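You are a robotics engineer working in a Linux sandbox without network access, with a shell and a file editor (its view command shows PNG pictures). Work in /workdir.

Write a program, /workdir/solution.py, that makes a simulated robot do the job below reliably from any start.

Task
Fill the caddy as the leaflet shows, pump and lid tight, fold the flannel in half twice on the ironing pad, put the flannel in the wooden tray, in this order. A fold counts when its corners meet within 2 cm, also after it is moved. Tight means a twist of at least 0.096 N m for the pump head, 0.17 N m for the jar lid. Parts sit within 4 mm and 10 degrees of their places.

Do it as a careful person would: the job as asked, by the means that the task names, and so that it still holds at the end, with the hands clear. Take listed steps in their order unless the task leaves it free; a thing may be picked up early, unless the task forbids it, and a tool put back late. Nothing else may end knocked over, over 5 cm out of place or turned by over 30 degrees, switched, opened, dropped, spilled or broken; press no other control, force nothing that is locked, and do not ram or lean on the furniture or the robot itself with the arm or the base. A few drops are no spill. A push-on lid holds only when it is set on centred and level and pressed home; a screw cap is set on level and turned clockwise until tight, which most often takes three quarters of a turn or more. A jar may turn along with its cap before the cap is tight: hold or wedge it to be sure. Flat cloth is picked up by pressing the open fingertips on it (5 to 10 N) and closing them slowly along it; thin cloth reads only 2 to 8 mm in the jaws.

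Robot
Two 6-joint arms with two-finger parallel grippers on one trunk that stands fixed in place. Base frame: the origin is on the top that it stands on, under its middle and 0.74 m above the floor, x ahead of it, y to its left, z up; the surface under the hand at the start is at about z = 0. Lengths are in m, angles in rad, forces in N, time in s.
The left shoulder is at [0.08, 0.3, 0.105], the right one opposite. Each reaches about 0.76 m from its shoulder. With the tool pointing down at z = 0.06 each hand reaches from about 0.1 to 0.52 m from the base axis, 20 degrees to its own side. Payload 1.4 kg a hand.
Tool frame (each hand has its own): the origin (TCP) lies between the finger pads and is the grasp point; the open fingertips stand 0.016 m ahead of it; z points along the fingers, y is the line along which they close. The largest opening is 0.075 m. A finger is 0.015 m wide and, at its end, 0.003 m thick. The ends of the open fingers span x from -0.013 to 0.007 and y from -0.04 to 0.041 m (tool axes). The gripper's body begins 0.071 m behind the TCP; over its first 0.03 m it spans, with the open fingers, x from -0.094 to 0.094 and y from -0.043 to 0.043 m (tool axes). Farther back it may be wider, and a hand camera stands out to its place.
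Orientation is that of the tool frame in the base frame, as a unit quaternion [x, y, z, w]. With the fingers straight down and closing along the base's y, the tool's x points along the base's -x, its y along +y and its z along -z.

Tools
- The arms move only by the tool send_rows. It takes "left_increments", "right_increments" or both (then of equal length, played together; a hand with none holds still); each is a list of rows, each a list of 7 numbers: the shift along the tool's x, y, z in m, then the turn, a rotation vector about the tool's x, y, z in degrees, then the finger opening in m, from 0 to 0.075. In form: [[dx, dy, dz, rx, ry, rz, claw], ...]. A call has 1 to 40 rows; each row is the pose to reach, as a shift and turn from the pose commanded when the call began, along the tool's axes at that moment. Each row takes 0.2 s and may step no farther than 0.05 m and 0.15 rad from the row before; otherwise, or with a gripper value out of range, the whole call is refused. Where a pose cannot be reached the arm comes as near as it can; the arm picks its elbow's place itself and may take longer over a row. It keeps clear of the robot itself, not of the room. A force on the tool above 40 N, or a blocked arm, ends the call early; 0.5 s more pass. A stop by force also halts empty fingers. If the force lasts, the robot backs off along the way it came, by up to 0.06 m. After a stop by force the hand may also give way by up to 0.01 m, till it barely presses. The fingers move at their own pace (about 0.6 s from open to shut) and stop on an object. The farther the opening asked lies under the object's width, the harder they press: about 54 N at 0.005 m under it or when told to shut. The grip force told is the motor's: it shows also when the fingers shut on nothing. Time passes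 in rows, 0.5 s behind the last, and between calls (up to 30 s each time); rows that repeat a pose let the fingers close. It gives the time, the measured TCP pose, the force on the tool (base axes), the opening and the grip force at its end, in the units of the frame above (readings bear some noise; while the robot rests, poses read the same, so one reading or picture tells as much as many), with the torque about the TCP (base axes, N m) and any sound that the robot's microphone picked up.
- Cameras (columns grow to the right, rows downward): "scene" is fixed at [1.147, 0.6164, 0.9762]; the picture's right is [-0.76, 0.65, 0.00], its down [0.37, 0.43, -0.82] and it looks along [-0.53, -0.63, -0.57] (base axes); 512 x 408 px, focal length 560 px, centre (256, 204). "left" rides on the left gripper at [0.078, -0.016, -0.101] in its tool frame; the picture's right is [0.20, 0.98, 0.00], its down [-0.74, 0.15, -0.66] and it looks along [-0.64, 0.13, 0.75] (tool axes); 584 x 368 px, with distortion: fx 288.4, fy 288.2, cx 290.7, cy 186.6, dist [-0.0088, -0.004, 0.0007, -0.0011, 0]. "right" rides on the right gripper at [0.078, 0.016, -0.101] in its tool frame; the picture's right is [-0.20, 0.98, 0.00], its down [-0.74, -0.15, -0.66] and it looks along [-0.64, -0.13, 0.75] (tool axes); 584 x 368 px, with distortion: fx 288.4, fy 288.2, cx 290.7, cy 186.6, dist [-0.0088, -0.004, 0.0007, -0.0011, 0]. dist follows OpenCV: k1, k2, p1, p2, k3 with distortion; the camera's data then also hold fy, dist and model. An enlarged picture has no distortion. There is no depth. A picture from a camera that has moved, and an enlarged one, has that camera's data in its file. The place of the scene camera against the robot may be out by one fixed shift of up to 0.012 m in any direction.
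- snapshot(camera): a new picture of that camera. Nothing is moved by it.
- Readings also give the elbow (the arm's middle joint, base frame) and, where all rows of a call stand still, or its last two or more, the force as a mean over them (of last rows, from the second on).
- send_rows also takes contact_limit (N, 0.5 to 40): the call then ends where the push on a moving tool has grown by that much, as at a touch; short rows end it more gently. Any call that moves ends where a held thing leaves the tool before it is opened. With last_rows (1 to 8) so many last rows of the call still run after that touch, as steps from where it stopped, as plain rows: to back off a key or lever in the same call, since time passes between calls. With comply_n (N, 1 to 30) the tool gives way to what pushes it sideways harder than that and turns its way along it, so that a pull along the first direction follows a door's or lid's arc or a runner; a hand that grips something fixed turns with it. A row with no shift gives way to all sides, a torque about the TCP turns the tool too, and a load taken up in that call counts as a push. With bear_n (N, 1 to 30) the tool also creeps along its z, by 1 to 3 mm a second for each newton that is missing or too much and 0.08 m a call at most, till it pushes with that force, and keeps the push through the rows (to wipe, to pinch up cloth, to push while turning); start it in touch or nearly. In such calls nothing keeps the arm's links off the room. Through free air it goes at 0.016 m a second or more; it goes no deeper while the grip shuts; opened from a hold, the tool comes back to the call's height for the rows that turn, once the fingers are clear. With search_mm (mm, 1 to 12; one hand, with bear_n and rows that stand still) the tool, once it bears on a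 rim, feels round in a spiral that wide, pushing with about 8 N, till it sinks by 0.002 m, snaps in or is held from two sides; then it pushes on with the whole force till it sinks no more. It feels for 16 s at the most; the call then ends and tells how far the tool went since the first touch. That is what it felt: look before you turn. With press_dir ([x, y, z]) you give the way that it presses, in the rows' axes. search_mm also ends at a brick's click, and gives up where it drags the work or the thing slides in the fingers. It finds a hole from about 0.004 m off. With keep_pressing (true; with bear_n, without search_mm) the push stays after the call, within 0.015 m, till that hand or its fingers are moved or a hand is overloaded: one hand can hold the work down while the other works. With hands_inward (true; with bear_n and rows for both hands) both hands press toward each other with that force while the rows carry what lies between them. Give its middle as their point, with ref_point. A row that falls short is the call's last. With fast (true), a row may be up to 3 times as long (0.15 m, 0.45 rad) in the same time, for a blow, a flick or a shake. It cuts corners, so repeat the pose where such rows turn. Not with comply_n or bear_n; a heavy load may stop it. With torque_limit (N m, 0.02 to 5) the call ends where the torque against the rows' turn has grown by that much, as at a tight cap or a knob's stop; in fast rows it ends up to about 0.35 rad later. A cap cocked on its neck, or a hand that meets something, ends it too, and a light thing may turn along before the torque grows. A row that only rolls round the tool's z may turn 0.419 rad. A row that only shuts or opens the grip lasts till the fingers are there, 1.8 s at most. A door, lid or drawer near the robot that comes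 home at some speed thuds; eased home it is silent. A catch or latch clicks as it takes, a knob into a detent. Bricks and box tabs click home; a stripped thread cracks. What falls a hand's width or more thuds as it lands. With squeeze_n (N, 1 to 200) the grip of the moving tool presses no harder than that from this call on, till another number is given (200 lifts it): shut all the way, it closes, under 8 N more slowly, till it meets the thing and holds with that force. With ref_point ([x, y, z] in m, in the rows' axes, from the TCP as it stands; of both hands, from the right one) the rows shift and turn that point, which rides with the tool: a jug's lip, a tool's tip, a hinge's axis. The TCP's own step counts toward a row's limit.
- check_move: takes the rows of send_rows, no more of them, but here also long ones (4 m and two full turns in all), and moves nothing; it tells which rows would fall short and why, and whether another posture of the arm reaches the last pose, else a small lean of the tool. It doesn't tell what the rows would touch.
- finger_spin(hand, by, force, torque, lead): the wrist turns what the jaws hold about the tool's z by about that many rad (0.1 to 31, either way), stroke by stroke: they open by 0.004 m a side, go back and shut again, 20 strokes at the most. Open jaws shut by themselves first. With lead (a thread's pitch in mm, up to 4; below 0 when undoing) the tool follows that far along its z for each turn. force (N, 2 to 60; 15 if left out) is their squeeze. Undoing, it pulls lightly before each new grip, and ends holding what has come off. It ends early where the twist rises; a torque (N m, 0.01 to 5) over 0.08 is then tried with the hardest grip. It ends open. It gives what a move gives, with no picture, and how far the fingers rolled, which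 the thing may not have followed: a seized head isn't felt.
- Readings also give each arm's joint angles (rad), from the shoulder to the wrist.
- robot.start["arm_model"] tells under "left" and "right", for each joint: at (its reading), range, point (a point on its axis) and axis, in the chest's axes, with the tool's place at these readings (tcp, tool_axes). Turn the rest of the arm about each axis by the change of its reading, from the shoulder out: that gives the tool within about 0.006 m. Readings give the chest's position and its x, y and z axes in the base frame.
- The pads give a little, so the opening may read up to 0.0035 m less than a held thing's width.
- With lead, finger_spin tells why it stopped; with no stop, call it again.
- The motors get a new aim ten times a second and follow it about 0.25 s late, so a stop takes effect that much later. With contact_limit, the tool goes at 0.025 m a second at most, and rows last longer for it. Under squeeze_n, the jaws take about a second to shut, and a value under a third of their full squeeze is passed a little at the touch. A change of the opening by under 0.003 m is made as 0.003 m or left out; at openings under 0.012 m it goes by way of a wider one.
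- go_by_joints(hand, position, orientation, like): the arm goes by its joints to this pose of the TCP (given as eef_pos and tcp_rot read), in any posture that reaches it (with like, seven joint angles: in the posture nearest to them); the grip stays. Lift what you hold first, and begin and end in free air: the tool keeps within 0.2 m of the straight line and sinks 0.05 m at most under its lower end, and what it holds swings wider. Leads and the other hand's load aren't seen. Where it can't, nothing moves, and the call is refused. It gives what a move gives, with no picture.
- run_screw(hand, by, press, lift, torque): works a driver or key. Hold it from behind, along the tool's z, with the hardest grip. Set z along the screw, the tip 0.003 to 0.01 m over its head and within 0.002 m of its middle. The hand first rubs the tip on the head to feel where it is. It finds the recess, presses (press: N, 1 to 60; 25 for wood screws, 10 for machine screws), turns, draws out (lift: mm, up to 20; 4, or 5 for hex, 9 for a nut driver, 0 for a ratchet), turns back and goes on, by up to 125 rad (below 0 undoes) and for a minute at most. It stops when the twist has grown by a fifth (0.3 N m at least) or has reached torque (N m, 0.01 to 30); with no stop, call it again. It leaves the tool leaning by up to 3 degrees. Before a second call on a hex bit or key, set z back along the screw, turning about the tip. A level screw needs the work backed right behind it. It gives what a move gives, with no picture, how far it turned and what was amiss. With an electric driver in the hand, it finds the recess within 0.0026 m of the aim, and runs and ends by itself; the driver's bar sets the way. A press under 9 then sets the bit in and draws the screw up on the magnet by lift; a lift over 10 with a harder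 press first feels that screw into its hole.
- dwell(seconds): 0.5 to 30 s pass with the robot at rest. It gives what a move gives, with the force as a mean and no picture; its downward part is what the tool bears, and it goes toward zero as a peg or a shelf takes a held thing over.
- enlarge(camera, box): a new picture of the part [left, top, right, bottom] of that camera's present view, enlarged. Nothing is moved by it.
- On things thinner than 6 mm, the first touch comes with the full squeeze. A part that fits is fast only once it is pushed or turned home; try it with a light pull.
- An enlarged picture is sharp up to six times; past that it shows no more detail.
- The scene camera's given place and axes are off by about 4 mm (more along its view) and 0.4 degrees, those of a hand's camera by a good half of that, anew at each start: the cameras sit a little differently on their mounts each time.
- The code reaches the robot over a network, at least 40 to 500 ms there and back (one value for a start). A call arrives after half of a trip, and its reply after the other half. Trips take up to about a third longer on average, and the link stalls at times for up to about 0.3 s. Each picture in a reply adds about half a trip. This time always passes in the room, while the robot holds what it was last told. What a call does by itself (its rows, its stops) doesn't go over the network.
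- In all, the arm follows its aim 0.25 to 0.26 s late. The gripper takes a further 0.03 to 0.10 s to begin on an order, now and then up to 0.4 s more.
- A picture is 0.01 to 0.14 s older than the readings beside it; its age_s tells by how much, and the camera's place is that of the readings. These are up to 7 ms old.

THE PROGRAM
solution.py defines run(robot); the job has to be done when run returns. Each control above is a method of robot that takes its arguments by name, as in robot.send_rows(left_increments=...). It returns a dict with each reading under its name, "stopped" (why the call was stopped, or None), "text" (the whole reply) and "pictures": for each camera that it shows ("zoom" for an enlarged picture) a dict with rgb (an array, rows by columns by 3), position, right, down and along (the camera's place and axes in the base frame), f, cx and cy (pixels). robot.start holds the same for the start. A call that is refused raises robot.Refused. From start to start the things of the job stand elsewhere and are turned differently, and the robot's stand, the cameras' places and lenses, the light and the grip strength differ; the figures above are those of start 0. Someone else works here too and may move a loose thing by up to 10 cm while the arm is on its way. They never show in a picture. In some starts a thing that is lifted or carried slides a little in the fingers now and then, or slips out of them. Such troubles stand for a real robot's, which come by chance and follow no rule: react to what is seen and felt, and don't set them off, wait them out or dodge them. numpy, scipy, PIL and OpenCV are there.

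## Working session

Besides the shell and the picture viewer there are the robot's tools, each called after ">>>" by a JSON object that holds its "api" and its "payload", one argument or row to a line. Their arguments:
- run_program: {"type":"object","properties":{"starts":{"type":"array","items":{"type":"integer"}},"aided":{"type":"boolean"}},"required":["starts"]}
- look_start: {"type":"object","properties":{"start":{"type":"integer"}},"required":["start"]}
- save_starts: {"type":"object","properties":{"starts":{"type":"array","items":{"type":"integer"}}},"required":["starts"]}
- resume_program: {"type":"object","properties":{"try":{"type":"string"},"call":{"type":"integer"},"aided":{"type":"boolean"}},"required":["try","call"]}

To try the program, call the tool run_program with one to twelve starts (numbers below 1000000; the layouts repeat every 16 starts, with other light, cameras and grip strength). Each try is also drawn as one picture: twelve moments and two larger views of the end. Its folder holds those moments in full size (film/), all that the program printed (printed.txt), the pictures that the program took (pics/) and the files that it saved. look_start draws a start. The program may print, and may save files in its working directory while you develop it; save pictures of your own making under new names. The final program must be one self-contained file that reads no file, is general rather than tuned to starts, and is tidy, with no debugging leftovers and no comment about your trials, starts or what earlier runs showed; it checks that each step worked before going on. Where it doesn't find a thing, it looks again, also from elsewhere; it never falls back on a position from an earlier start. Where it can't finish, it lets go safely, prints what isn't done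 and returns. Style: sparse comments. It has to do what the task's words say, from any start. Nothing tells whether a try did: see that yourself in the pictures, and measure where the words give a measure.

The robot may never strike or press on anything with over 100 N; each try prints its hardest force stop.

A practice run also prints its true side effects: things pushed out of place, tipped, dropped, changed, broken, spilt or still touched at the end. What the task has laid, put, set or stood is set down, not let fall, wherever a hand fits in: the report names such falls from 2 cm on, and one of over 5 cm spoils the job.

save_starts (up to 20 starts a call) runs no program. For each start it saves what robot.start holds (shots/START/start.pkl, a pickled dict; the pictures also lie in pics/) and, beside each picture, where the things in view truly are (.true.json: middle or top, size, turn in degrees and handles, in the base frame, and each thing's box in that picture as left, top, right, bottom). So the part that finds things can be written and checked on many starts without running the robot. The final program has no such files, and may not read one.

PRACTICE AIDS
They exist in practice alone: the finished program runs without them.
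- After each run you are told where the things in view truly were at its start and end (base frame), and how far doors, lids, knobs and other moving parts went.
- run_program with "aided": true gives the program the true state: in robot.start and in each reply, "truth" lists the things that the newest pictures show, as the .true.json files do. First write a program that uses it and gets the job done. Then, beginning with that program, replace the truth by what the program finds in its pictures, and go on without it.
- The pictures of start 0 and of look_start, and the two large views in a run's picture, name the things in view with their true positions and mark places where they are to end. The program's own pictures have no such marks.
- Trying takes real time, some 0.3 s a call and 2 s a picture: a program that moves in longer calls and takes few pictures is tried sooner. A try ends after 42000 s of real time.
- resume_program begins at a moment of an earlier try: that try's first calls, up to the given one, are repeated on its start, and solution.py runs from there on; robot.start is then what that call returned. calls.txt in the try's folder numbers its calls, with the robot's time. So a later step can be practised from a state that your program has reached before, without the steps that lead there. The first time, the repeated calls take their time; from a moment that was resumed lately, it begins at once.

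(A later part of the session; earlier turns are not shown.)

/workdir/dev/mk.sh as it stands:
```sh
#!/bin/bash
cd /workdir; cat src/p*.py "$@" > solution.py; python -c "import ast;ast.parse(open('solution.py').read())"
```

```bash
cd /workdir; cat dev/xc.py dev/xr.py dev/x8.py
```

```text
END=np.array([-1,0,16])*MM
SHOTS=[];W={}
def ctool(p,yaw,lean=0,pitch=0): return shift(p)@turn(Z,yaw*DEG)@turn(X,lean*DEG)@aimed(0,pitch*DEG)@shift(-END)
def to_map():
    w=W['w'];t=W['pad'];T=shift(np.r_[t.get('top',t.get('centre'))[:2],0]);P=w['pad']
    return shift(place_of(P)*[1,1,0])@turn(Z,wrap(yaw_of(P)-t['yaw']*DEG,np.pi/2))@inv(T)
def corners(): return carry(to_map(),np.array(STATE['truth']['flannel']['own_corners']))
def keep(rgb,tag):
    im=cv2.resize(rgb[:,:,::-1],(358,286),interpolation=cv2.INTER_AREA);cv2.putText(im,tag,(3,14),0,0.5,(0,0,255),1);SHOTS.append(im)
    cv2.imwrite('shots.jpg',sheet(SHOTS,4))
def I(x): return str((np.array(x)*1000).round().astype(int).tolist()).replace(' ','')
def shot(eyes,tag,c=None,r=.17,h=.1):
    keep(eyes.around(eyes.world['pad'] if c is None else shift(c),r,h).rgb,tag);f=STATE['truth']['flannel']
    log('#',tag,I(corners()),'top',f['top_z'],f['lies_open'])
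def hshot(eyes,arm,tag):
    keep(eyes.hand(arm).rgb[:,60:520],tag)
def play(arms,paths,trust=.3,**o):
    rows=[a.rows(p,trust) for a,p in zip(arms,paths)]
    r=arms[0].robot.send_rows(**{a.name+'_increments':x for a,x in zip(arms,rows)},**o)
    for a,x in zip(arms,rows): a.moved(x,r)
    return not r['stopped']
def tip(arm): return carry(arm.pose,END[None])[0]
def quick(robot):
    world=Map();eyes=Eyes(robot,world);R,L=Arm(robot,'right',world),Arm(robot,'left',world)
    W.update(w=world,pad=STATE['truth']['ironing pad'])
    Caddy(world,eyes,R).survey()
    return world,eyes,R,L
def least_pitch(arm,p,yaw,lean=0,room=.3):
    for pitch in range(0,46,2):
        for s in (1,-1):
            if arm.joints(ctool(p,yaw,lean,s*pitch))[1]>room: return s*pitch
    return 45
def reach(arm,T,room=.15):
    p=carry(T,END[None])[0];ax=unit(np.cross(p-arm.foot,Z))
    C=shift(p)@turn(ax,np.arange(0,50,.5)*DEG)@shift(-p)@T;r=arm.joints(C)[1]
    return C[np.argmax(np.minimum(r,room))]
def posed(T,p): return shift(p-carry(T,END[None])[0])@T
def leaned(T,d,a): return turn(np.cross(d,Z),a*DEG)@T
def yaw_for(arm,p,d):
    b=np.arctan2(*(p-arm.foot)[1::-1]);yaw=wrap(np.arctan2(d[1],d[0])-np.pi/2-b,np.pi)+b
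    if abs(d[0])>.8: yaw=wrap(yaw+np.pi/2,np.pi)-np.pi/2
    return yaw/DEG
def pinch(eyes,arm,p,d,w,force=7,lean=0,need=1.5,stay=0):
    yaw=yaw_for(arm,p,d);s=np.sign(turn(Z,yaw*DEG)[:3,1]@d)
    for k in range(3):
        T=ctool(p,yaw,s*lean,least_pitch(arm,p,yaw,s*lean))
        arm.claw=w;arm.gripping=False
        if not k: arm.go(raised(T,.04));eyes.look([eyes.hand(arm),eyes.around(eyes.world['pad'],.19)])
        arm.glide(raised(T,.007),8*MM);arm.settle(raised(T,.006),END,.7*MM,2)
        pd=lambda:(-arm.command[2,:3]).tolist()
        arm.send([[0]*6+[w]]*8,bear_n=force,press_dir=pd(),squeeze_n=40)
        a=tip(arm);arm.claw=0;arm.gripping=True;slope=arm.pose[2,1]*w*s
        for j in range(5):
            e=arm.command[:3,:3].T@d*stay/2;w0=arm.width;claws=[x for x in np.arange(w0-.011,.013,-.011)]+[0,0,0]
            if arm.send([(e*(w0-max(x,.006))).tolist()+[0,0,0,x] for x in claws],bear_n=force,press_dir=pd()): break
        log('@',arm.name,'at',I(a-p),'slope',I(slope),'drift',I(tip(arm)-a),'w %.1f'%(arm.width*1000))
        if arm.width>need*MM: return
        arm.jaws(w);arm.glide(raised(arm.pose,.025));arm.command=arm.reading
def through(arms,goals,step=.015):
    "goals: per arm list of poses"
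    paths=[[] for a in arms];prev=[a.pose for a in arms]
    for G in zip(*goals):
        n=max(int(max(norm(carry(g,END[None])-carry(p,END[None]))/step,norm(between(p,g)[3:])/.07))+1 for p,g in zip(prev,G))
        for a,P,p,g in zip(arms,paths,prev,G):
            e0,e1=carry(p,END[None])[0],carry(g,END[None])[0]
            P+=[reach(a,posed(p@small(t*between(p,g)),e0+t*(e1-e0))) for t in np.linspace(0,1,n+1)[1:]]
        prev=G
    return play(arms,paths)
def lift(arms,h=.035):
    through(arms,[[raised(a.pose,h)] for a in arms],.012)
    for a in arms: a.command=a.reading
def drop(arms,d,w=.035):
    for a in arms: a.claw=w;a.gripping=False
    play(arms,[[a.pose]*3 for a in arms])
    through(arms,[[shift(-.03*a.pose[:3,2]+.01*Z)@a.pose,shift(-.03*a.pose[:3,2]+.05*Z)@a.pose] for a in arms],.012)
def variant():
    C=np.array([[324,-249],[297,-300],[319,-263],[293,-262],[310,-254],[309,-246],[305,-259],[294,-261],[331,-259],[312,-304],[322,-287],[331,-239],[309,-305],[327,-246],[329,-242],[299,-311]])
    return int(norm(C-np.array(STATE['truth']['flannel']['centre'][:2])*1000,axis=1).argmin())
def arc(A,B,h,n=20):
    a,b=carry(A,END[None])[0],carry(B,END[None])[0];t=np.linspace(0,1,n+1)[1:];s=t*.6+.4*(1-np.cos(np.pi*t))/2
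    T=A@small(np.outer(s,between(A,B)))
    p=a+np.outer(s,b-a)+np.outer(h*(.5*np.sin(np.pi*s)+.5*(1-abs(2*s-1))),Z)
    return shift(p-carry(T,END[None])[:,0])@T
def rise(arms,d,w=.04,n=5):
    for a in arms: a.claw=w;a.gripping=False
    play(arms,[[a.pose]*3 for a in arms])
    play(arms,[[reach(a,shift(k*(.012*Z+.003*d))@a.pose) for k in range(1,n+1)] for a in arms])
def worst():
    c=corners()[:,:2];return '%.0f'%(1000*norm(c[:,None]-c,axis=-1).max())
def spreadof(u):
    c=corners();v=np.cross(Z,u);return I([[(k-c[3])@u,(k-c[3])@v,k[2]-.025] for k in c[:3]])
def letgo(arms,d,w,fwd,up,keep=0):
    for a in arms: a.claw=w;a.gripping=False
    T0=[a.pose for a in arms]
    play(arms,[[T]*2+[reach(a,shift(t*(fwd*d+up*Z))@T) for t in (.2,.4,.6,.8,1)]+[reach(a,shift(fwd*d+(up+h)*Z)@T) for h in (.015,.035,.055)] for a,T in zip(arms,T0)],0)
def tips(T): return carry(T,END[None])[...,0,:]
def swung(arm,P,angles):
    p=tips(P);ax=unit(np.cross(p-arm.foot,Z))*angles[...,None]
    return shift(p)@small(np.concatenate([0*ax,ax],-1))@shift(-p)@P
def in_reach(arm,P,room=.2):
    A=np.arange(0,52,2)*DEG
    need=A[np.argmax(np.minimum(arm.joints(swung(arm,P,A[:,None]+np.zeros(len(P))))[1],room)-.02*A[:,None],0)]
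    s=np.r_[0,np.cumsum(norm(np.diff(tips(P),axis=0),axis=1))]
    return swung(arm,P,(need-4*abs(s[:,None]-s)).max(1))
def dense(keys,n=30):
    out=[]
    for A,B in zip(keys,keys[1:]):
        t=np.linspace(0,1,n+1)[1:,None];T=A@small(t*between(A,B));out.append(shift(tips(A)+t*(tips(B)-tips(A))-tips(T))@T)
    return np.vstack(out)
def move(arms,keys,step=.015,trust=.3,**o):
    P=[]
    for a,k in zip(arms,keys):
        p=in_reach(a,dense([a.pose]+list(k)));P.append(np.vstack([a.pose[None],dense([a.pose,p[0]],10),p]))
    d=np.max([np.maximum(norm(between(p[:-1],p[1:])[:,:3],axis=1)/step,norm(between(p[:-1],p[1:])[:,3:],axis=1)/.085) for p in P],0)
    g=np.r_[0,np.cumsum(d)];n=int(g[-1])+1;idx=np.minimum(np.searchsorted(g,g[-1]*np.arange(1,n+1)/n),len(g)-1)
    for i in range(0,n,40):
        if not play(arms,[p[idx[i:i+40]] for p in P],trust*(i==0),**o): log('@ STOP',arms[0].reply['stopped'][:90]);return False
    return True
def both_settle(arms,goals,n=2):
    for _ in range(n):
        if max(norm(tips(g)-tip(a)) for a,g in zip(arms,goals))<1.5*MM: break
        move(arms,[[posed(a.pose,tips(g))] for a,g in zip(arms,goals)],trust=.9)
def level_tool(arm,p,d,b=None):
    "closing along d, level, least pitch"
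    b=np.arctan2(*(p-arm.foot)[1::-1]) if b is None else b*DEG;yaw=wrap(np.arctan2(d[1],d[0])-np.pi/2-b,np.pi)+b
    return ctool(p,yaw/DEG,0,least_pitch(arm,p,yaw/DEG))
def grab(eyes,arm,p,d,w,force=7,lean=0,stay=0,need=1.5,look=True,b=None):
    for k in range(3):
        T=posed(leaned(level_tool(arm,p,d,b),d,lean),p);arm.claw=w;arm.gripping=False
        if not k:
            arm.go(raised(T,.04))
            if look: eyes.look([eyes.hand(arm),eyes.around(eyes.world['pad'],.19)])
        arm.glide(raised(T,.007),8*MM);arm.settle(raised(T,.006),END,.7*MM,2)
        pd=lambda:(-arm.command[2,:3]).tolist()
        arm.send([[0]*6+[w]]*8,bear_n=force,press_dir=pd(),squeeze_n=40)
        a=tip(arm);arm.claw=0;arm.gripping=True
        for j in range(5):
            e=arm.command[:3,:3].T@d*stay/2;w0=arm.width;claws=[x for x in np.arange(w0-.008,.013,-.008)]+[0,0,0]
            if arm.send([(e*(w0-max(x-.008,.006))+e/max(norm(e),1e-9)*.004).tolist()+[0,0,0,x] for x in claws],bear_n=force,press_dir=pd()): break
        log('@',arm.name,'at',I(a-p),'drift',I(tip(arm)-a),'w %.1f'%(arm.width*1000))
        if arm.width>need*MM: return True
        arm.jaws(w);arm.glide(raised(arm.pose,.025));arm.command=arm.reading
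def open_up(arms,w,way):
    for a in arms: a.claw=w;a.gripping=False
    T0=[a.pose for a in arms];play(arms,[[T]*3 for T in T0],0)
    move(arms,[[shift(s)@T for s in W_] for T,W_ in zip(T0,way)],.012)
def rel1(u,v):
    c=corners();return I([[(c[i]-c[j])@u,(c[i]-c[j])@v,(c[i]-c[j])[2]] for i,j in((3,0),(2,1))])
def rel2(u,v):
    c=corners();return I([[(c[i]-c[0])@u,(c[i]-c[0])@v,(c[i]-c[0])[2]] for i in (3,2,1)])
def back(robot,path):
    world,eyes,R,L=resume(robot,'/workdir/runs/'+path);W.update(w=world,pad=STATE['truth']['ironing pad']);return world,eyes,R,L
def drag(eyes,R,u,v,p,by,force=None,z=None,w=0,tag='',hand=False):
    c=corners();p=p*[1,1,0]+(z or .041)*Z
    T=level_tool(R,p,v);R.claw=w;R.gripping=False;R.go(raised(T,.035));R.glide(raised(T,.004 if z else .006),8*MM)
    pd=lambda:(-R.command[2,:3]).tolist()
    if force:
        R.send([[0]*6+[w]]*8,bear_n=force,press_dir=pd());a=tip(R);e=R.command[:3,:3].T@(by+.016*unit(by))
        R.send([(e*min(t/8,1)).tolist()+[0]*3+[w] for t in range(1,10)],bear_n=force,press_dir=pd());b=tip(R)
        R.send([[0]*6+[w]],bear_n=force,press_dir=pd()) if 0 else None
        R.command=R.command@shift(e-R.command[:3,:3].T@(b-a));R.glide(raised(R.pose,.04),.012,trust=0) if 0 else None
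        R.command=R.command@shift(0*Z);R.follow(paced(straight(R.pose,raised(R.pose,.04)),.012),0)
    else:
        R.settle(T,END,.6*MM,2);a=tip(R);R.glide(shift(by)@T,5*MM);b=tip(R);R.glide(raised(R.pose,.04),.012,trust=0)
    R.command=R.reading;shot(eyes,'drag '+tag);k=corners();B=np.array([u,v])
    log('@ DRAG',tag,'f',force,'z',I([a[2],b[2]]),'tip',I(B@(b-a)),'moved 0,3,2,1',I([B@(k[i]-c[i]) for i in (0,3,2,1)]),'now',rel2(u,v),worst())
def axes():
    c=corners();u=unit(np.cross(c[1]-c[0],Z));return u,np.cross(Z,u)
def fold1(eyes,R,L,depth=.026,high=.018,rot=-90,du=0,dv=0):
    c=corners();c[:,2]=.025
    u=unit(c[0]-c[3]+c[1]-c[2]);v=np.cross(Z,u);A=(R,L);S=(1,-1)
    for a,s,i in zip(A,S,(3,2)):
        c=corners();c[:,2]=.025;d=unit(u+s*v)
        grab(eyes,a,c[i]+depth*d,unit(u-s*v),2*depth+.014,6,b=45 if s>0 else None)
    shot(eyes,'pinched');c=corners();c[:,2]=.025+high
    u,v=axes()
    h=[.282-(c[j]-tip(a))@u for a,j in zip(A,(0,1))];gap=(.282-(tip(L)-tip(R))@v)/2;log('@ held',I(h),I(gap),I([R.width,L.width]))
    move(A,[[shift(.012*u+.02*Z+s*.003*v)@a.pose] for a,s in zip(A,S)],.012)
    for a in A: a.command=a.reading
    keys=[];goals=[]
    for a,s,j,hh in zip(A,S,(0,1),h):
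        q=c[j]-(.5*hh+.042-du)*u+(s*(gap+.007)-.006+dv)*v;p=tip(a);T=a.pose;k=[]
        base=ctool(p,np.degrees(np.arctan2(-T[0,1],T[1,1])))
        for t,z,sl in ((.15,.045,.003),(.35,.085,.006),(.55,.09,.008),(.75,.058,.007),(.92,.018,.003),(1,0,0)):
            e=p+t*(q-p)+s*sl*v;e[2]=max(q[2],.036+z);k.append(posed(turn(Z,s*rot*DEG*min(t/.9,1))@base,e))
        keys.append(k);goals.append(k[-1])
    move(A,keys,.018);both_settle(A,goals)
    log('@ tips',I([tip(a)-tips(g) for a,g in zip(A,goals)]));shot(eyes,'laid1')
    open_up(A,.045,[[.02*Z+.008*(u-s*v),.06*Z+.008*(u-s*v)] for s in S]);L.go(ctool([.25,.3,.12],0));shot(eyes,'fold1');ckpt(eyes)
    log('@ FOLD1',rel1(u,v))
def relm(u,v):
    "layers from the bottom, against their mean"
    c=corners();m=c.mean(0);return I([[(c[i]-m)@u,(c[i]-m)@v,c[i][2]] for i in (3,0,1,2)])
def lay(eyes,R,q,d,floor,lean,tag,hang=.15,comb=.05):
    "fold ends at q, corners toward d"
    u=np.cross(d,Z);yaw=wrap(np.arctan2(d[1],d[0])-np.pi/2,np.pi)/DEG;K=[]
    for s,z,a in ((.11+comb,hang+.01,0),(.11,hang-.035,0),(.06,.08,.3),(.025,.045,.7),(0,.018,1)):
        p=q*[1,1,0]+s*d+(floor+z)*Z;K.append(posed(leaned(ctool(p,yaw),d,-a*lean),p))
    p=tip(R);move((R,),[[posed(R.pose,p*[1,1,0]+(.022+hang)*Z),K[0]]],.025);shot(eyes,'hung',tips(K[0])*[1,1,0],.14,.18);log('@ hung',relm(u,d))
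    move((R,),[K[1:]],.015);shot(eyes,'laid',q+.06*d,.13,.05);log('@ laid',relm(u,d),'z axis',(R.pose[:3,2]@np.c_[u,d]).round(2))
    open_up((R,),.04,[[.015*Z-.015*d,.07*Z-.04*d]]);shot(eyes,tag,q+.06*d,.13,.05);log('@',tag,relm(u,d),worst());ckpt(eyes)
def experiment(robot):
    world,eyes,R,L=quick(robot);V=variant()
    fold1(eyes,R,L)
    u,v=axes();c=corners();m=c.mean(0)-(.07,.055,.085)[V%3]*u;m[2]=.031
    grab(eyes,R,m,v,.07,8);shot(eyes,'pinch2');c=corners();log('@ ends',I([(k-tip(R))@v for k in c]))
    move((R,),[[raised(R.pose,.03)]],.012);R.command=R.reading
    q=place_of(world['pad'])+.02*u-.07*v;lean=(0,40)[V//3%2]
    lay(eyes,R,q,v,.022,lean,'FOLD2')
    f=np.array(STATE['truth']['flannel']['corners']);f=carry(to_map(),f);c=corners();far=f[np.argsort(f@v)[:2]].mean(0);far[2]=.036
    log('@ fold at',I((c.mean(0)-far)@v))
    w,inside,ln=((.07,.025,12),(.055,.012,15))[V//6]
    grab(eyes,R,far+inside*v,v,w,8,ln);shot(eyes,'pinch3')
    move((R,),[[raised(R.pose,.03)]],.012);R.command=R.reading
    d=turn(Z,wrap(yaw_of(world['tray'])+15*DEG,np.pi/2)-15*DEG)[:3,1]
    lay(eyes,R,place_of(world['tray'])-.055*d,d,.005,lean,'TRAY',comb=.0)
```

```bash
cd /workdir; cat src/p1_geo.py src/p5_arm.py dev/shim.py dev/devutil.py
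```

```text
"""Fill the guest caddy, fold the flannel twice and lay it in the wooden tray.

Edge models of the things are fitted to the scene and hand pictures in one filter, which also
learns how far the arms' readings are off. Every move is planned against that map.
"""
from collections import namedtuple
from functools import cached_property

import cv2
import numpy as np
from numpy.linalg import inv, norm
from scipy.sparse.csgraph import dijkstra
from scipy.spatial import ConvexHull
from scipy.spatial.transform import Rotation

MM = 1e-3
DEG = np.pi / 180
X, Y, Z = np.eye(3)
RANDOM = np.random.default_rng(0)


class Trouble(Exception):
    """A step did not work out."""


# ---------------------------------------------------------------- poses

def unit(v):
    return v / np.maximum(norm(v, axis=-1, keepdims=True), 1e-12)


def wrap(angle, period=2 * np.pi):
    return (angle + period / 2) % period - period / 2


def small(twist):
    """Pose from a shift and a rotation vector."""
    twist = np.asarray(twist, float)
    rows = twist.reshape(-1, 6)
    T = np.tile(np.eye(4), (len(rows), 1, 1))
    T[:, :3, :3] = Rotation.from_rotvec(rows[:, 3:]).as_matrix()
    T[:, :3, 3] = rows[:, :3]
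    return T.reshape(*twist.shape[:-1], 4, 4)


def shift(p):
    p = np.asarray(p, float)
    T = np.tile(np.eye(4), (*p.shape[:-1], 1, 1))
    T[..., :3, 3] = p
    return T


def turn(axis, angle):
    return small(np.multiply.outer(angle, np.r_[0, 0, 0, axis]))


def frame(rotation, p):
    T = shift(p)
    T[:3, :3] = rotation.as_matrix()
    return T


def between(A, B):
    """The twist, in A's axes, that takes A to B."""
    D = inv(A) @ B
    turned = Rotation.from_matrix(D[..., :3, :3].reshape(-1, 3, 3)).as_rotvec()
    return np.concatenate([D[..., :3, 3], turned.reshape(*D.shape[:-2], 3)], -1)


def carry(T, points):
    return points @ np.swapaxes(T[..., :3, :3], -1, -2) + T[..., None, :3, 3]


def adjoint(T):
    R = T[:3, :3]
    return np.block([[R, np.cross(T[:3, 3], R.T).T], [np.zeros((3, 3)), R]])


def place_of(T):
    return T[..., :3, 3]


def yaw_of(T):
    return np.arctan2(T[..., 1, 0] - T[..., 0, 1], T[..., 0, 0] + T[..., 1, 1])


def tilt_of(T):
    return np.arccos(np.clip(T[..., 2, 2], -1, 1))


def upright(T):
    return shift(place_of(T)) @ turn(Z, yaw_of(T))


def raised(T, height):
    return shift(np.multiply.outer(height, Z)) @ T


def aimed(yaw, pitch):
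    """Fingers down, then swung out by pitch toward the bearing yaw."""
    return turn(Z, yaw) @ turn(Y, np.pi - np.asarray(pitch))


def spread(shift_sd, turn_sd):
    return np.diag(np.r_[np.broadcast_to(shift_sd, 3) * MM, np.broadcast_to(turn_sd, 3) * DEG] ** 2)


# ---------------------------------------------------------------- the arms

FINGER_SKIN = np.vstack([skin(piece, step) for piece, step in zip(FINGER, (4, 8, 16))])
FINGER_SLACK = np.interp(FINGER_SKIN[:, 2], (-0.06, 0), (3 * MM, 0))
LINK_SKINS = [(joint, skin(piece, 28)) for joint, piece in LINKS[2:]]
TIP = np.array([-1, 0, 11]) * MM
OPEN = 0.075
MARGIN = 10 * MM


class Arm:
    """Kinematics with the learnt errors of the readings, and moves given as true tool poses."""

    AXES = (Z, Y, Y, Y, X, Z)

    def __init__(self, robot, name, world):
        self.robot, self.name, self.world, self.lens = robot, name, world, name + ' lens'
        self.claw, self.gripping, self.held, self.q = OPEN, False, None, None
        self.measure(robot.start['arm_model'][name], np.array(robot.start['chest position']))
        side = 1 if name == 'right' else -1
        self.body = [np.array(piece) * MM for piece in hand_pieces(side)]
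        self.body_skin = np.vstack([skin(piece, 14) for piece in hand_pieces(side)])
        world.arms[name] = self
        world.set(name + ' base', turn(Y, -1.2 * DEG), spread((8, 6, 5), (0.4, 0.3, 0.4)))
        world.set(name + ' offsets', np.zeros(6), np.diag((np.array([0.8, 0.8, 1.8, 2.5, 2.5, 2.8]) * DEG) ** 2))
        world.set(name + ' sag', np.array([0, 0.07, 0, 0.5, 0.08, 0]) * DEG,
                  np.diag((np.array([0.01, 0.03, 0.1, 0.2, 0.15, 0.01]) * DEG) ** 2))
        world.set(name + ' play', np.eye(4), spread(0.6, 0.12))
        self.take(robot.start)
        self.command = self.reading
        self.mount = inv(self.reading) @ lens_pose(robot.start['pictures'][name])
        world.set(self.lens, self.mount, spread((2, 2, 3), 0.2), name)

    def measure(self, model, chest):
        used = [0, 1, 3, 4, 5, 6]
        point, axis = np.array(model['point'])[used] + chest, np.array(model['axis'])[used]
        tool = frame(Rotation.from_matrix(np.array(model['tool_axes']).T), np.array(model['tcp']) + chest)
        self.foot = np.r_[point[0, :2], point[1, 2]]
        self.lengths = (norm(point[1] - self.foot), norm(point[2] - point[1]), norm(point[3] - point[2]),
                        norm(np.cross(point[4] - point[3], axis[4])))
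        self.wrist = carry(inv(tool), point[4:5] + axis[4] * ((point[3] - point[4]) @ axis[4]))[0] * [1, 0, 1]
        q = self.solve(tool)
        sign = np.sign([F[:3, :3] @ a @ b for F, a, b in zip(self.frames(q), self.AXES, axis)])
        reach = np.array(model['range'])[used] - np.array(model['at'])[used, None]
        self.limits = np.sort(q[:, None] + sign[:, None] * reach)
        self.limits[2, 0] = 0.12

    def frames(self, q):
        out, upper, fore, link = self.lengths
        steps = self.foot, out * X, upper * Z, fore * Z, link * Z, 0 * Z
        T, frames = np.eye(4), []
        for step, axis, angle in zip(steps, self.AXES, np.moveaxis(q, -1, 0)):
            T = T @ shift(step) @ turn(axis, angle)
            frames.append(T)
        return frames + [T @ shift(-self.wrist)]

    def solve(self, T):
        out, upper, fore, link = self.lengths
        W = place_of(T @ shift(self.wrist)) - self.foot
        bearing = np.arctan2(W[..., 1], W[..., 0])
        R = turn(Z, -bearing) @ T
        lean = np.arctan2(R[..., 0, 2], R[..., 2, 2]) % (2 * np.pi)
        r = np.hypot(W[..., 0], W[..., 1]) - out - link * np.sin(lean)
        h = W[..., 2] - link * np.cos(lean)
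        elbow = np.arccos(np.clip((r * r + h * h - upper ** 2 - fore ** 2) / (2 * upper * fore), -1, 1))
        shoulder = np.arctan2(r, h) - np.arctan2(fore * np.sin(elbow), upper + fore * np.cos(elbow))
        return np.stack([bearing, shoulder, elbow, lean - shoulder - elbow, -np.arcsin(np.clip(R[..., 1, 2], -1, 1)),
                         np.arctan2(R[..., 1, 0], R[..., 1, 1])], -1)

    @staticmethod
    def load(q):
        """Rough torque of the arm's weight at each joint."""
        a, b, c = np.moveaxis(np.cumsum(q[..., 1:4], -1), -1, 0)
        wrist = np.sin(c) * (1.1 + 0.55 * np.cos(q[..., 4]))
        elbow = wrist + 5.1 * np.sin(b)
        return np.stack([0 * a, elbow + 8.3 * np.sin(a), elbow, wrist, -0.55 * np.cos(c) * np.sin(q[..., 4]), 0 * a], -1)

    def bend(self, q):
        return self.world.value[self.name + ' offsets'] + self.world.value[self.name + ' sag'] * self.load(q)

    def true_frames(self, q):
        return [self.world.value[self.name + ' base'] @ F for F in self.frames(q + self.bend(q))]

    def locate(self):
        value, slot = self.world.value, self.world.slot
        frames = self.true_frames(self.q)
        T = frames[-1] @ value[self.name + ' play']
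        screws = np.array([adjoint(F)[:, 3:] @ axis for F, axis in zip(frames, self.AXES)]).T
        J = np.zeros((6, len(self.world.cov)))
        for part, block in (('base', adjoint(value[self.name + ' base'])), ('offsets', screws),
                            ('sag', screws * self.load(self.q)), ('play', adjoint(T))):
            J[:, slot[self.name + ' ' + part]] = block
        return T, J

    @property
    def pose(self):
        return self.locate()[0]

    def joints(self, T):
        """The joint readings that put the tool truly at T, and how far they keep from their limits."""
        value = self.world.value
        true = self.solve(inv(value[self.name + ' base']) @ T @ inv(value[self.name + ' play']))
        q = true - self.bend(true - self.bend(true))
        room = np.minimum(q - self.limits[:, 0], self.limits[:, 1] - q).min(-1)
        return q, np.minimum(room, true[..., 2] - self.limits[2, 0])

    @staticmethod
    def fingers(T, width):
        return [T @ np.diag([1, side, 1, 1]) @ shift(width / 2 * Y) for side in (1, -1)]

    def pieces(self, own=False):
        T = self.pose
        pieces = [carry(F, np.array(piece) * MM) for F in self.fingers(T, self.width) for piece in FINGER]
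        if own:
            return pieces + [carry(T, self.body[0])]
        frames = self.true_frames(self.q)
        return pieces + [carry(T, piece) for piece in self.body] + [carry(frames[j], piece * MM) for j, piece in LINKS]

    def take(self, reply):
        self.reply = reply
        self.width = reply[self.name + '_gripper_width']
        self.read(frame(Rotation.from_quat(reply[self.name + '_tcp_rot']), reply[self.name + '_eef_pos']))

    def read(self, reading):
        self.reading, q = reading, self.solve(reading)
        if self.q is not None:
            moved = np.minimum(abs(q - self.q).max() / 0.3, 1)
            self.world.loosen(self.name + ' play', moved * spread(0.5, 0.1))
        self.q = q

    def clearance(self, T, width, allow=None, load=None):
        """For each tool pose, the gap between the arm and all things; below zero where it can't reach."""
        poses = T.reshape(-1, 4, 4)
        q, room = self.joints(poses)
        gap, able = np.minimum(room, 0) - FAR, np.flatnonzero(room > 0.02)
        hand = [carry(F, FINGER_SKIN) for F in self.fingers(np.eye(4), width)] + [self.body_skin]
        slack = [FINGER_SLACK, FINGER_SLACK, np.full(len(self.body_skin), 4 * MM)]
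        if load is not None:
            hand, slack = hand + [load], slack + [np.zeros(len(load))]
        slack = np.concatenate(slack + [np.full(len(points), 8 * MM) for _, points in LINK_SKINS])
        for first in range(0, len(able), 300):
            some = able[first:first + 300]
            frames = self.true_frames(q[some])
            P = [carry(poses[some], np.vstack(hand))] + [carry(frames[j], points) for j, points in LINK_SKINS]
            gap[some] = (self.world.distance(np.concatenate(P, 1), allow or {}) - slack).min(1)
        return gap.reshape(T.shape[:-2])

    def sweep(self, a, b, shares):
        return self.true_frames(a + np.outer(shares, b - a))[-1] @ self.world.value[self.name + ' play']

    def route(self, goal):
        """A clear way to the goal: the shortest through a random road map, checked edge by edge."""
        load = carry(self.world.value[self.held], SHAPES[self.held].skin) if self.held else None
        width = self.width if self.gripping else max(self.width, self.claw)
        ends = np.array([self.pose, goal])
        marks = np.array([[0, 0, 0.016], [0.09, 0, -0.11], [-0.09, 0, -0.08]])
        least = np.clip(self.clearance(ends, width, load=load), -FAR, MARGIN) - MM

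        def lacks(T):
            away = norm(carry(T, marks)[:, None] - carry(ends, marks), axis=-1).max(-1)
            need = np.minimum((least + 0.15 * away).min(1), MARGIN)
            free = self.clearance(T, width, load=load)
            return (np.where(free > -FAR, free, np.where(away.min(1) < 0.02, FAR, -1)) < need)

        def steps(a, b):
            T = carry(self.sweep(a, b, np.linspace(0, 1, 9)), marks)
            return int(norm(np.diff(T, axis=0), axis=-1).max(1).sum() / (12 * MM)) + 2

        nodes, verdicts = np.array([self.q, self.joints(goal)[0]]), {}
        for count in (0, 60, 200, 500):
            share = RANDOM.uniform(-0.3, 1.3, (count, 1)).clip(0, 1)
            q = RANDOM.uniform(0.2, 1, (count, 1)) * RANDOM.normal(0, (0.2, 0.15, 0.2, 0.25, 0.15, 0.5), (count, 6))
            q[:, 1] -= RANDOM.uniform(0.1, 0.5, count)
            if not count:
                share, q = np.repeat([[0], [0.5], [1]], 4, 0), np.outer(np.tile([0.1, 0.2, 0.3, 0.42], 3), -np.eye(6)[1])
            q = np.clip(q + nodes[0] + share * (nodes[1] - nodes[0]), self.limits[:, 0] + 0.1, self.limits[:, 1] - 0.1)
            T = self.true_frames(q)[-1]
            level = tilt_of(T @ self.world.value[self.held]) < 30 * DEG if self.held else True
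            nodes = np.vstack([nodes, q[level & ~lacks(T)]])
            cost = norm((nodes[:, None] - nodes) * [2, 2, 1.5, 1, 1, 0.7], axis=-1)
            cost = (cost + 0.15 * cost ** 2 + 0.25) * (1 - np.eye(len(nodes)))
            for (a, b), clear in verdicts.items():
                cost[a, b] = cost[b, a] = cost[a, b] * clear
            for _ in range(60):
                length, before = dijkstra(cost, indices=1, return_predecessors=True)
                if np.isinf(length[0]):
                    break
                way = [0]
                while way[-1] != 1:
                    way.append(before[way[-1]])
                for a, b in zip(way, way[1:]):
                    if (a, b) not in verdicts:
                        shares = np.linspace(0, 1, steps(nodes[a], nodes[b]) + 1)[1:-1]
                        verdicts[a, b] = not lacks(self.sweep(nodes[a], nodes[b], shares)).any()
                    if not verdicts[a, b]:
                        cost[a, b] = cost[b, a] = 0
                        break
                else:
                    return np.vstack([paced(self.sweep(nodes[a], nodes[b], np.linspace(0, 1, 300)))
                                      for a, b in zip(way, way[1:])])
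        raise Trouble('the %s hand finds no clear way' % self.name)

    def rows(self, path, trust=0.3):
        """Rows count from the last command; trust is how much of the present lag behind it is made up for."""
        self.command = self.command @ small(trust * between(self.command, self.reading))
        steps = between(self.command, self.frames(self.joints(np.array(path))[0])[-1])
        return np.c_[steps[:, :3], steps[:, 3:] / DEG, np.full(len(steps), self.claw)].tolist()

    def moved(self, rows, reply):
        self.take(reply)
        self.command = self.command @ small(np.array(rows[-1][:6]) * ([1] * 3 + [DEG] * 3))
        lag = between(self.command, self.reading)
        if reply['stopped'] or norm(lag[:3]) > 7 * MM or norm(lag[3:]) > 2 * DEG:
            self.command = self.reading

    def send(self, rows, **options):
        self.moved(rows, self.robot.send_rows(**{self.name + '_increments': rows}, **options))
        if 'bear_n' in options:
            self.command = self.reading
        return not self.reply['stopped']

    def follow(self, path, trust=0.3, **options):
        """Sends the poses as rows; tells whether all of them ran."""
        return all(self.send(self.rows(path[i:i + 40], trust * (i == 0)), **options) for i in range(0, len(path), 40))

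    def go(self, goal):
        if not self.follow(self.route(goal)):
            raise Trouble('the %s hand was stopped on its way: %s' % (self.name, self.reply['stopped']))

    def glide(self, goal, step=0.03, **options):
        return self.follow(paced(straight(self.pose, goal), step), **options)

    def settle(self, goal, point=TIP, within=0.5 * MM, tries=6):
        """Creeps up on a pose against the joints' friction, till a point of the tool is there."""
        for _ in range(tries):
            miss = (carry(goal, point[None]) - carry(self.pose, point[None]))[0]
            if norm(miss * [1, 1, 0.5]) < within and norm(between(self.pose, goal)[3:]) < DEG:
                return
            self.glide(goal, trust=0.8)

    def jaws(self, claw, squeeze=None):
        self.claw, self.gripping = float(min(claw, OPEN)), squeeze is not None
        self.send([[0] * 6 + [self.claw]] * 2, **({'squeeze_n': squeeze} if squeeze else {}))


def straight(A, B):
    return A @ small(np.outer(np.linspace(0, 1, 200), between(A, B)))


def paced(poses, step=0.035, angle=0.115):
    """Rows out of a dense run of poses, easing in and out."""
    moves = between(poses[:-1], poses[1:])
    gone = np.r_[0, np.cumsum(np.maximum(norm(moves[:, :3], axis=1) / step, norm(moves[:, 3:], axis=1) / angle))]
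    n = int(gone[-1]) + 1 + (gone[-1] > 0.3) + (gone[-1] > 1)
    pace = np.minimum(np.minimum(np.arange(1, n + 1), np.arange(n, 0, -1)) / 2, 1)
    index = np.searchsorted(gone, gone[-1] * np.cumsum(pace)[:-1] / pace.sum())
    return poses[np.r_[index, -1]]

# ======== dev shim
import os, sys, time, pickle, traceback
LOG=open('log.txt','w');STATE=dict(calls=0,truth={},t=0,pic=0)
def log(*a):
    print('[%d %.0f]'%(STATE['calls'],STATE['t']),*a,file=LOG,flush=True)
class Spy:
    def __init__(s,robot): s.r=robot;s.start=robot.start;s.Refused=robot.Refused;s.note(robot.start)
    def note(s,r):
        if r.get('truth'):
            for t in r['truth']: STATE['truth'][t['name']]=t
        STATE['t']=r.get('time',STATE['t'])
    def __getattr__(s,n):
        f=getattr(s.r,n)
        def g(**k):
            r=f(**k);STATE['calls']+=1;s.note(r)
            for c,p in (r.get('pictures') or {}).items(): p['file']=os.path.abspath('pics/%03d_%s.png'%(STATE['calls'],c));p['call']=STATE['calls']
            if n not in('snapshot','enlarge'):
                hs=[h for h in('left','right') if h+'_increments' in k] or [k.get('hand','right')]
                rows=k.get(hs[0]+'_increments',[])
                extra=[l for l in r['text'].split('\n') if not l.startswith(('left_','right_','time','chest','right joints allow','left joints allow'))]
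                log('  ',n,len(rows),{a:(np.round(b,2).tolist() if isinstance(b,list) else b) for a,b in k.items() if 'incr' not in a},
                    *['%s p%s F%s M%s w%.1f g%.0f'%(h[0],(np.array(r[h+'_eef_pos'])*1000).round(1),np.array(r[h+'_wrist_force']),np.array(r[h+'_torque']),r[h+'_gripper_width']*1000,r[h+'_gripper_force']) for h in hs],r['stopped'] or '',' | '.join(extra)[:400])
            return r
        return g
def errors(w):
    out=[]
    for t in STATE['truth'].values():
        n=NAMES.get(t['name'],'pump' if t['name']=='pump head' else None)
        if n in w.things and n not in('leaflet','pad','tray'):
            h={'pump':0}.get(n,t['size'][2]/2);c=carry(w[n],h*Z[None])[0];e=(c-t['centre'])*1000
            if n=='pump': e[2]=(w[n][2,3]+0.040-t['foot_top_z'][1])*1000;e[:2]=0
            if norm(e)>2.5: out.append('%s%s'%(n,e.round(0).astype(int)))
    return ' '.join(out)
_vinit=View.__init__
def vinit(s,p,c): _vinit(s,p,c);s.picture=p
View.__init__=vinit
def ckpt(eyes,tag=''):
    pickle.dump(dict(state_of(eyes),whole=eyes.whole.picture,S=STATE),open('ckpt%d.pkl'%STATE['calls'],'wb'));log('CKPT',STATE['calls'],tag)
def resume(robot,path):
    d=pickle.load(open(path,'rb'));STATE.update(d['S'])
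    return rebuild(d,robot,d['whole'])
def tr(*names):
    return ' '.join('%s%s y%.0f t%.0f'%(n.split()[-1],(np.array(t['centre'])*1000).round().astype(int),t['yaw'],t['tilt']) for n,t in STATE['truth'].items() if any(k in n for k in names))
_look=Eyes.look
def look(self,views):
    pickle.dump(dict(state=state_of(self),truth=STATE['truth'],views=[(v.camera,{k:x for k,x in v.picture.items() if k!='rgb'}) for v in views]),open('look%03d.pkl'%(STATE['pic']+1),'wb'))
    t0=time.process_time();m=_look(self,views);w=self.world
    held=[a.held for a in w.arms.values() if a.held]
    STATE['pic']+=1
    log('look#%d'%STATE['pic'],'cpu %.1f'%(time.process_time()-t0),'MOVED %s'%list(m) if m else '',' || '.join(' '.join('%s%.0f'%(n[:3],10*a.mean()) for n,a in v.match.items()) for v in views),'ERR',errors(w))
    cv2.imwrite('look%03d.jpg'%STATE['pic'],sheet([draw(w,v,1.3) for v in views[:2]],2),[cv2.IMWRITE_JPEG_QUALITY,85])
    return m
Eyes.look=look
def traced(cls,*names):
    for n in names:
        def mk(n,f):
            def g(self,*a,**k):
                t0=time.process_time();log('>',n,*[x for x in a if isinstance(x,(str,float,int))]);r=f(self,*a,**k)
                show=lambda x:('Grip(m%.1f pitch%.0f yaw%.0f side%d way%s)'%(x.merit*1000,x.pitch/DEG,np.degrees(np.arctan2(-x.tool[0,1],x.tool[1,1])),x.side,x.way.round(1)) if isinstance(x,Grip) else ' '.join(map(show,x)) if isinstance(x,tuple) else str(place_of(x)) if isinstance(x,np.ndarray) and x.shape==(4,4) else str(x))
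                log('<',n,show(r),'cpu %.1f'%(time.process_time()-t0))
                if n in('survey','install','bring'): ckpt(self.eyes,n)
                return r
            return g
        if hasattr(cls,n): setattr(cls,n,mk(n,getattr(cls,n)))
traced(Caddy,'survey','plan','grasp','sweep','bring','release','install')
traced(Eyes,'find_nozzle')
_run=run
def run(robot):
    try: globals().get('experiment',_run)(Spy(robot))
    except Exception:
        log(traceback.format_exc());print(traceback.format_exc()[-600:])
import pickle,time,glob
np.set_printoptions(precision=4,suppress=True,linewidth=200)
NAMES={'dispenser bottle':'bottle','hand cream jar':'jar','tealight holder':'holder','red tealight':'tealight','amber glass shade':'shade','soap dish':'dish','slatted soap rest':'rest','honey soap':'soap','jar lid':'lid','bamboo caddy':'caddy','pump block':'block','ironing pad':'pad','wooden tray':'tray','caddy leaflet':'leaflet'}
def truth_poses(things):
    P={}
    for t in things:
        n=NAMES.get(t['name'])
        if n:
            c=t.get('centre',t.get('top'));P[n]=shift([c[0],c[1],0])@turn(Z,np.radians(t['yaw']-(90 if n in('caddy','leaflet') else 0)))
        if n=='block': P['pump']=shift([c[0],c[1],0.054])@turn(Z,np.radians(t['yaw']-90))
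    return P
def draw(w,view,sc=1.5,mask=True):
    im=cv2.resize(view.rgb[:,:,::-1],None,fx=sc,fy=sc,interpolation=cv2.INTER_CUBIC)
    im=(255*(im/255.)**0.8).astype(np.uint8)
    if mask:
        cs=cv2.findContours(view.mask.astype(np.uint8),cv2.RETR_LIST,cv2.CHAIN_APPROX_NONE)[0]
        cv2.drawContours(im,[((c+0.5)*sc).astype(np.int32) for c in cs],-1,(255,255,0),1)
    if not hasattr(view,'seen'): view.seen=w.in_sight(view)
    for name,shape,index,T,J in w.models(view):
        uv=view.project(carry(T,shape.outline(place_of(inv(T)@view.T),index)))
        m=getattr(view,'match',{}).get(name);m=np.ones(len(uv)) if m is None or len(m)!=len(uv) else m
        for u,k in zip(uv,m): cv2.circle(im,tuple((((u+0.5)*sc-0.5)*8).round().astype(int)),7,(0,255,0) if k>0.5 else (255,0,255),-1,cv2.LINE_AA,3)
    return im
def sheet(ims,cols):
    h=max(i.shape[0] for i in ims);w=max(i.shape[1] for i in ims);rows=-(-len(ims)//cols)
    S=np.zeros((rows*h,cols*w,3),np.uint8)
    for k,i in enumerate(ims): S[k//cols*h:k//cols*h+i.shape[0],k%cols*w:k%cols*w+i.shape[1]]=i
    return S
class Fake:
    def __init__(s,start): s.start=start

def state_of(eyes):
    w=eyes.world
    return dict(world={k:v for k,v in vars(w).items() if k!='arms'},eyes={k:v for k,v in vars(eyes).items() if k not in('robot','world','whole')},
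        arms={n:{k:({a:b for a,b in v.items() if a!='pictures'} if k=='reply' else v) for k,v in vars(a).items() if k not in('robot','world','body_skin')} for n,a in w.arms.items()})
def rebuild(d,robot=None,whole=None):
    w=Map();vars(w).update(d['world'])
    e=Eyes.__new__(Eyes);vars(e).update(d['eyes'],robot=robot,world=w,whole=whole and View(whole,'scene'))
    for n,v in d['arms'].items():
        a=Arm.__new__(Arm);vars(a).update(v,robot=robot,world=w,body_skin=np.vstack([skin(p,14) for p in hand_pieces(1 if n=='right' else -1)]));w.arms[n]=a
    return w,e,w.arms['right'],w.arms['left']
def load_look(folder,k):
    d=pickle.load(open('%s/look%03d.pkl'%(folder,k),'rb'));w,e,R,L=rebuild(d['state'])
    vs=[]
    for c,p in d['views']:
        fs=sorted(glob.glob(folder+'/pics/%03d_%s.png'%(p.get('call',0),'zoom' if 'zoom' in p.get('file','') else c.split()[0])))
        p['rgb']=cv2.imread(fs[0])[:,:,::-1];vs.append(View(p,c))
    return w,e,R,L,vs,d['truth']
```

```bash
cd /workdir; sed -i 's/leaned(ctool(p,yaw),d,-a\*lean)/leaned(ctool(p,yaw),d,a*lean)/' dev/x8.py; dev/mk.sh dev/devutil.py dev/shim.py dev/xc.py dev/xr.py dev/x8.py; grep -n "leaned" dev/x8.py
```

```text
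5:        p=q*[1,1,0]+s*d+(floor+z)*Z;K.append(posed(leaned(ctool(p,yaw),d,a*lean),p))
```

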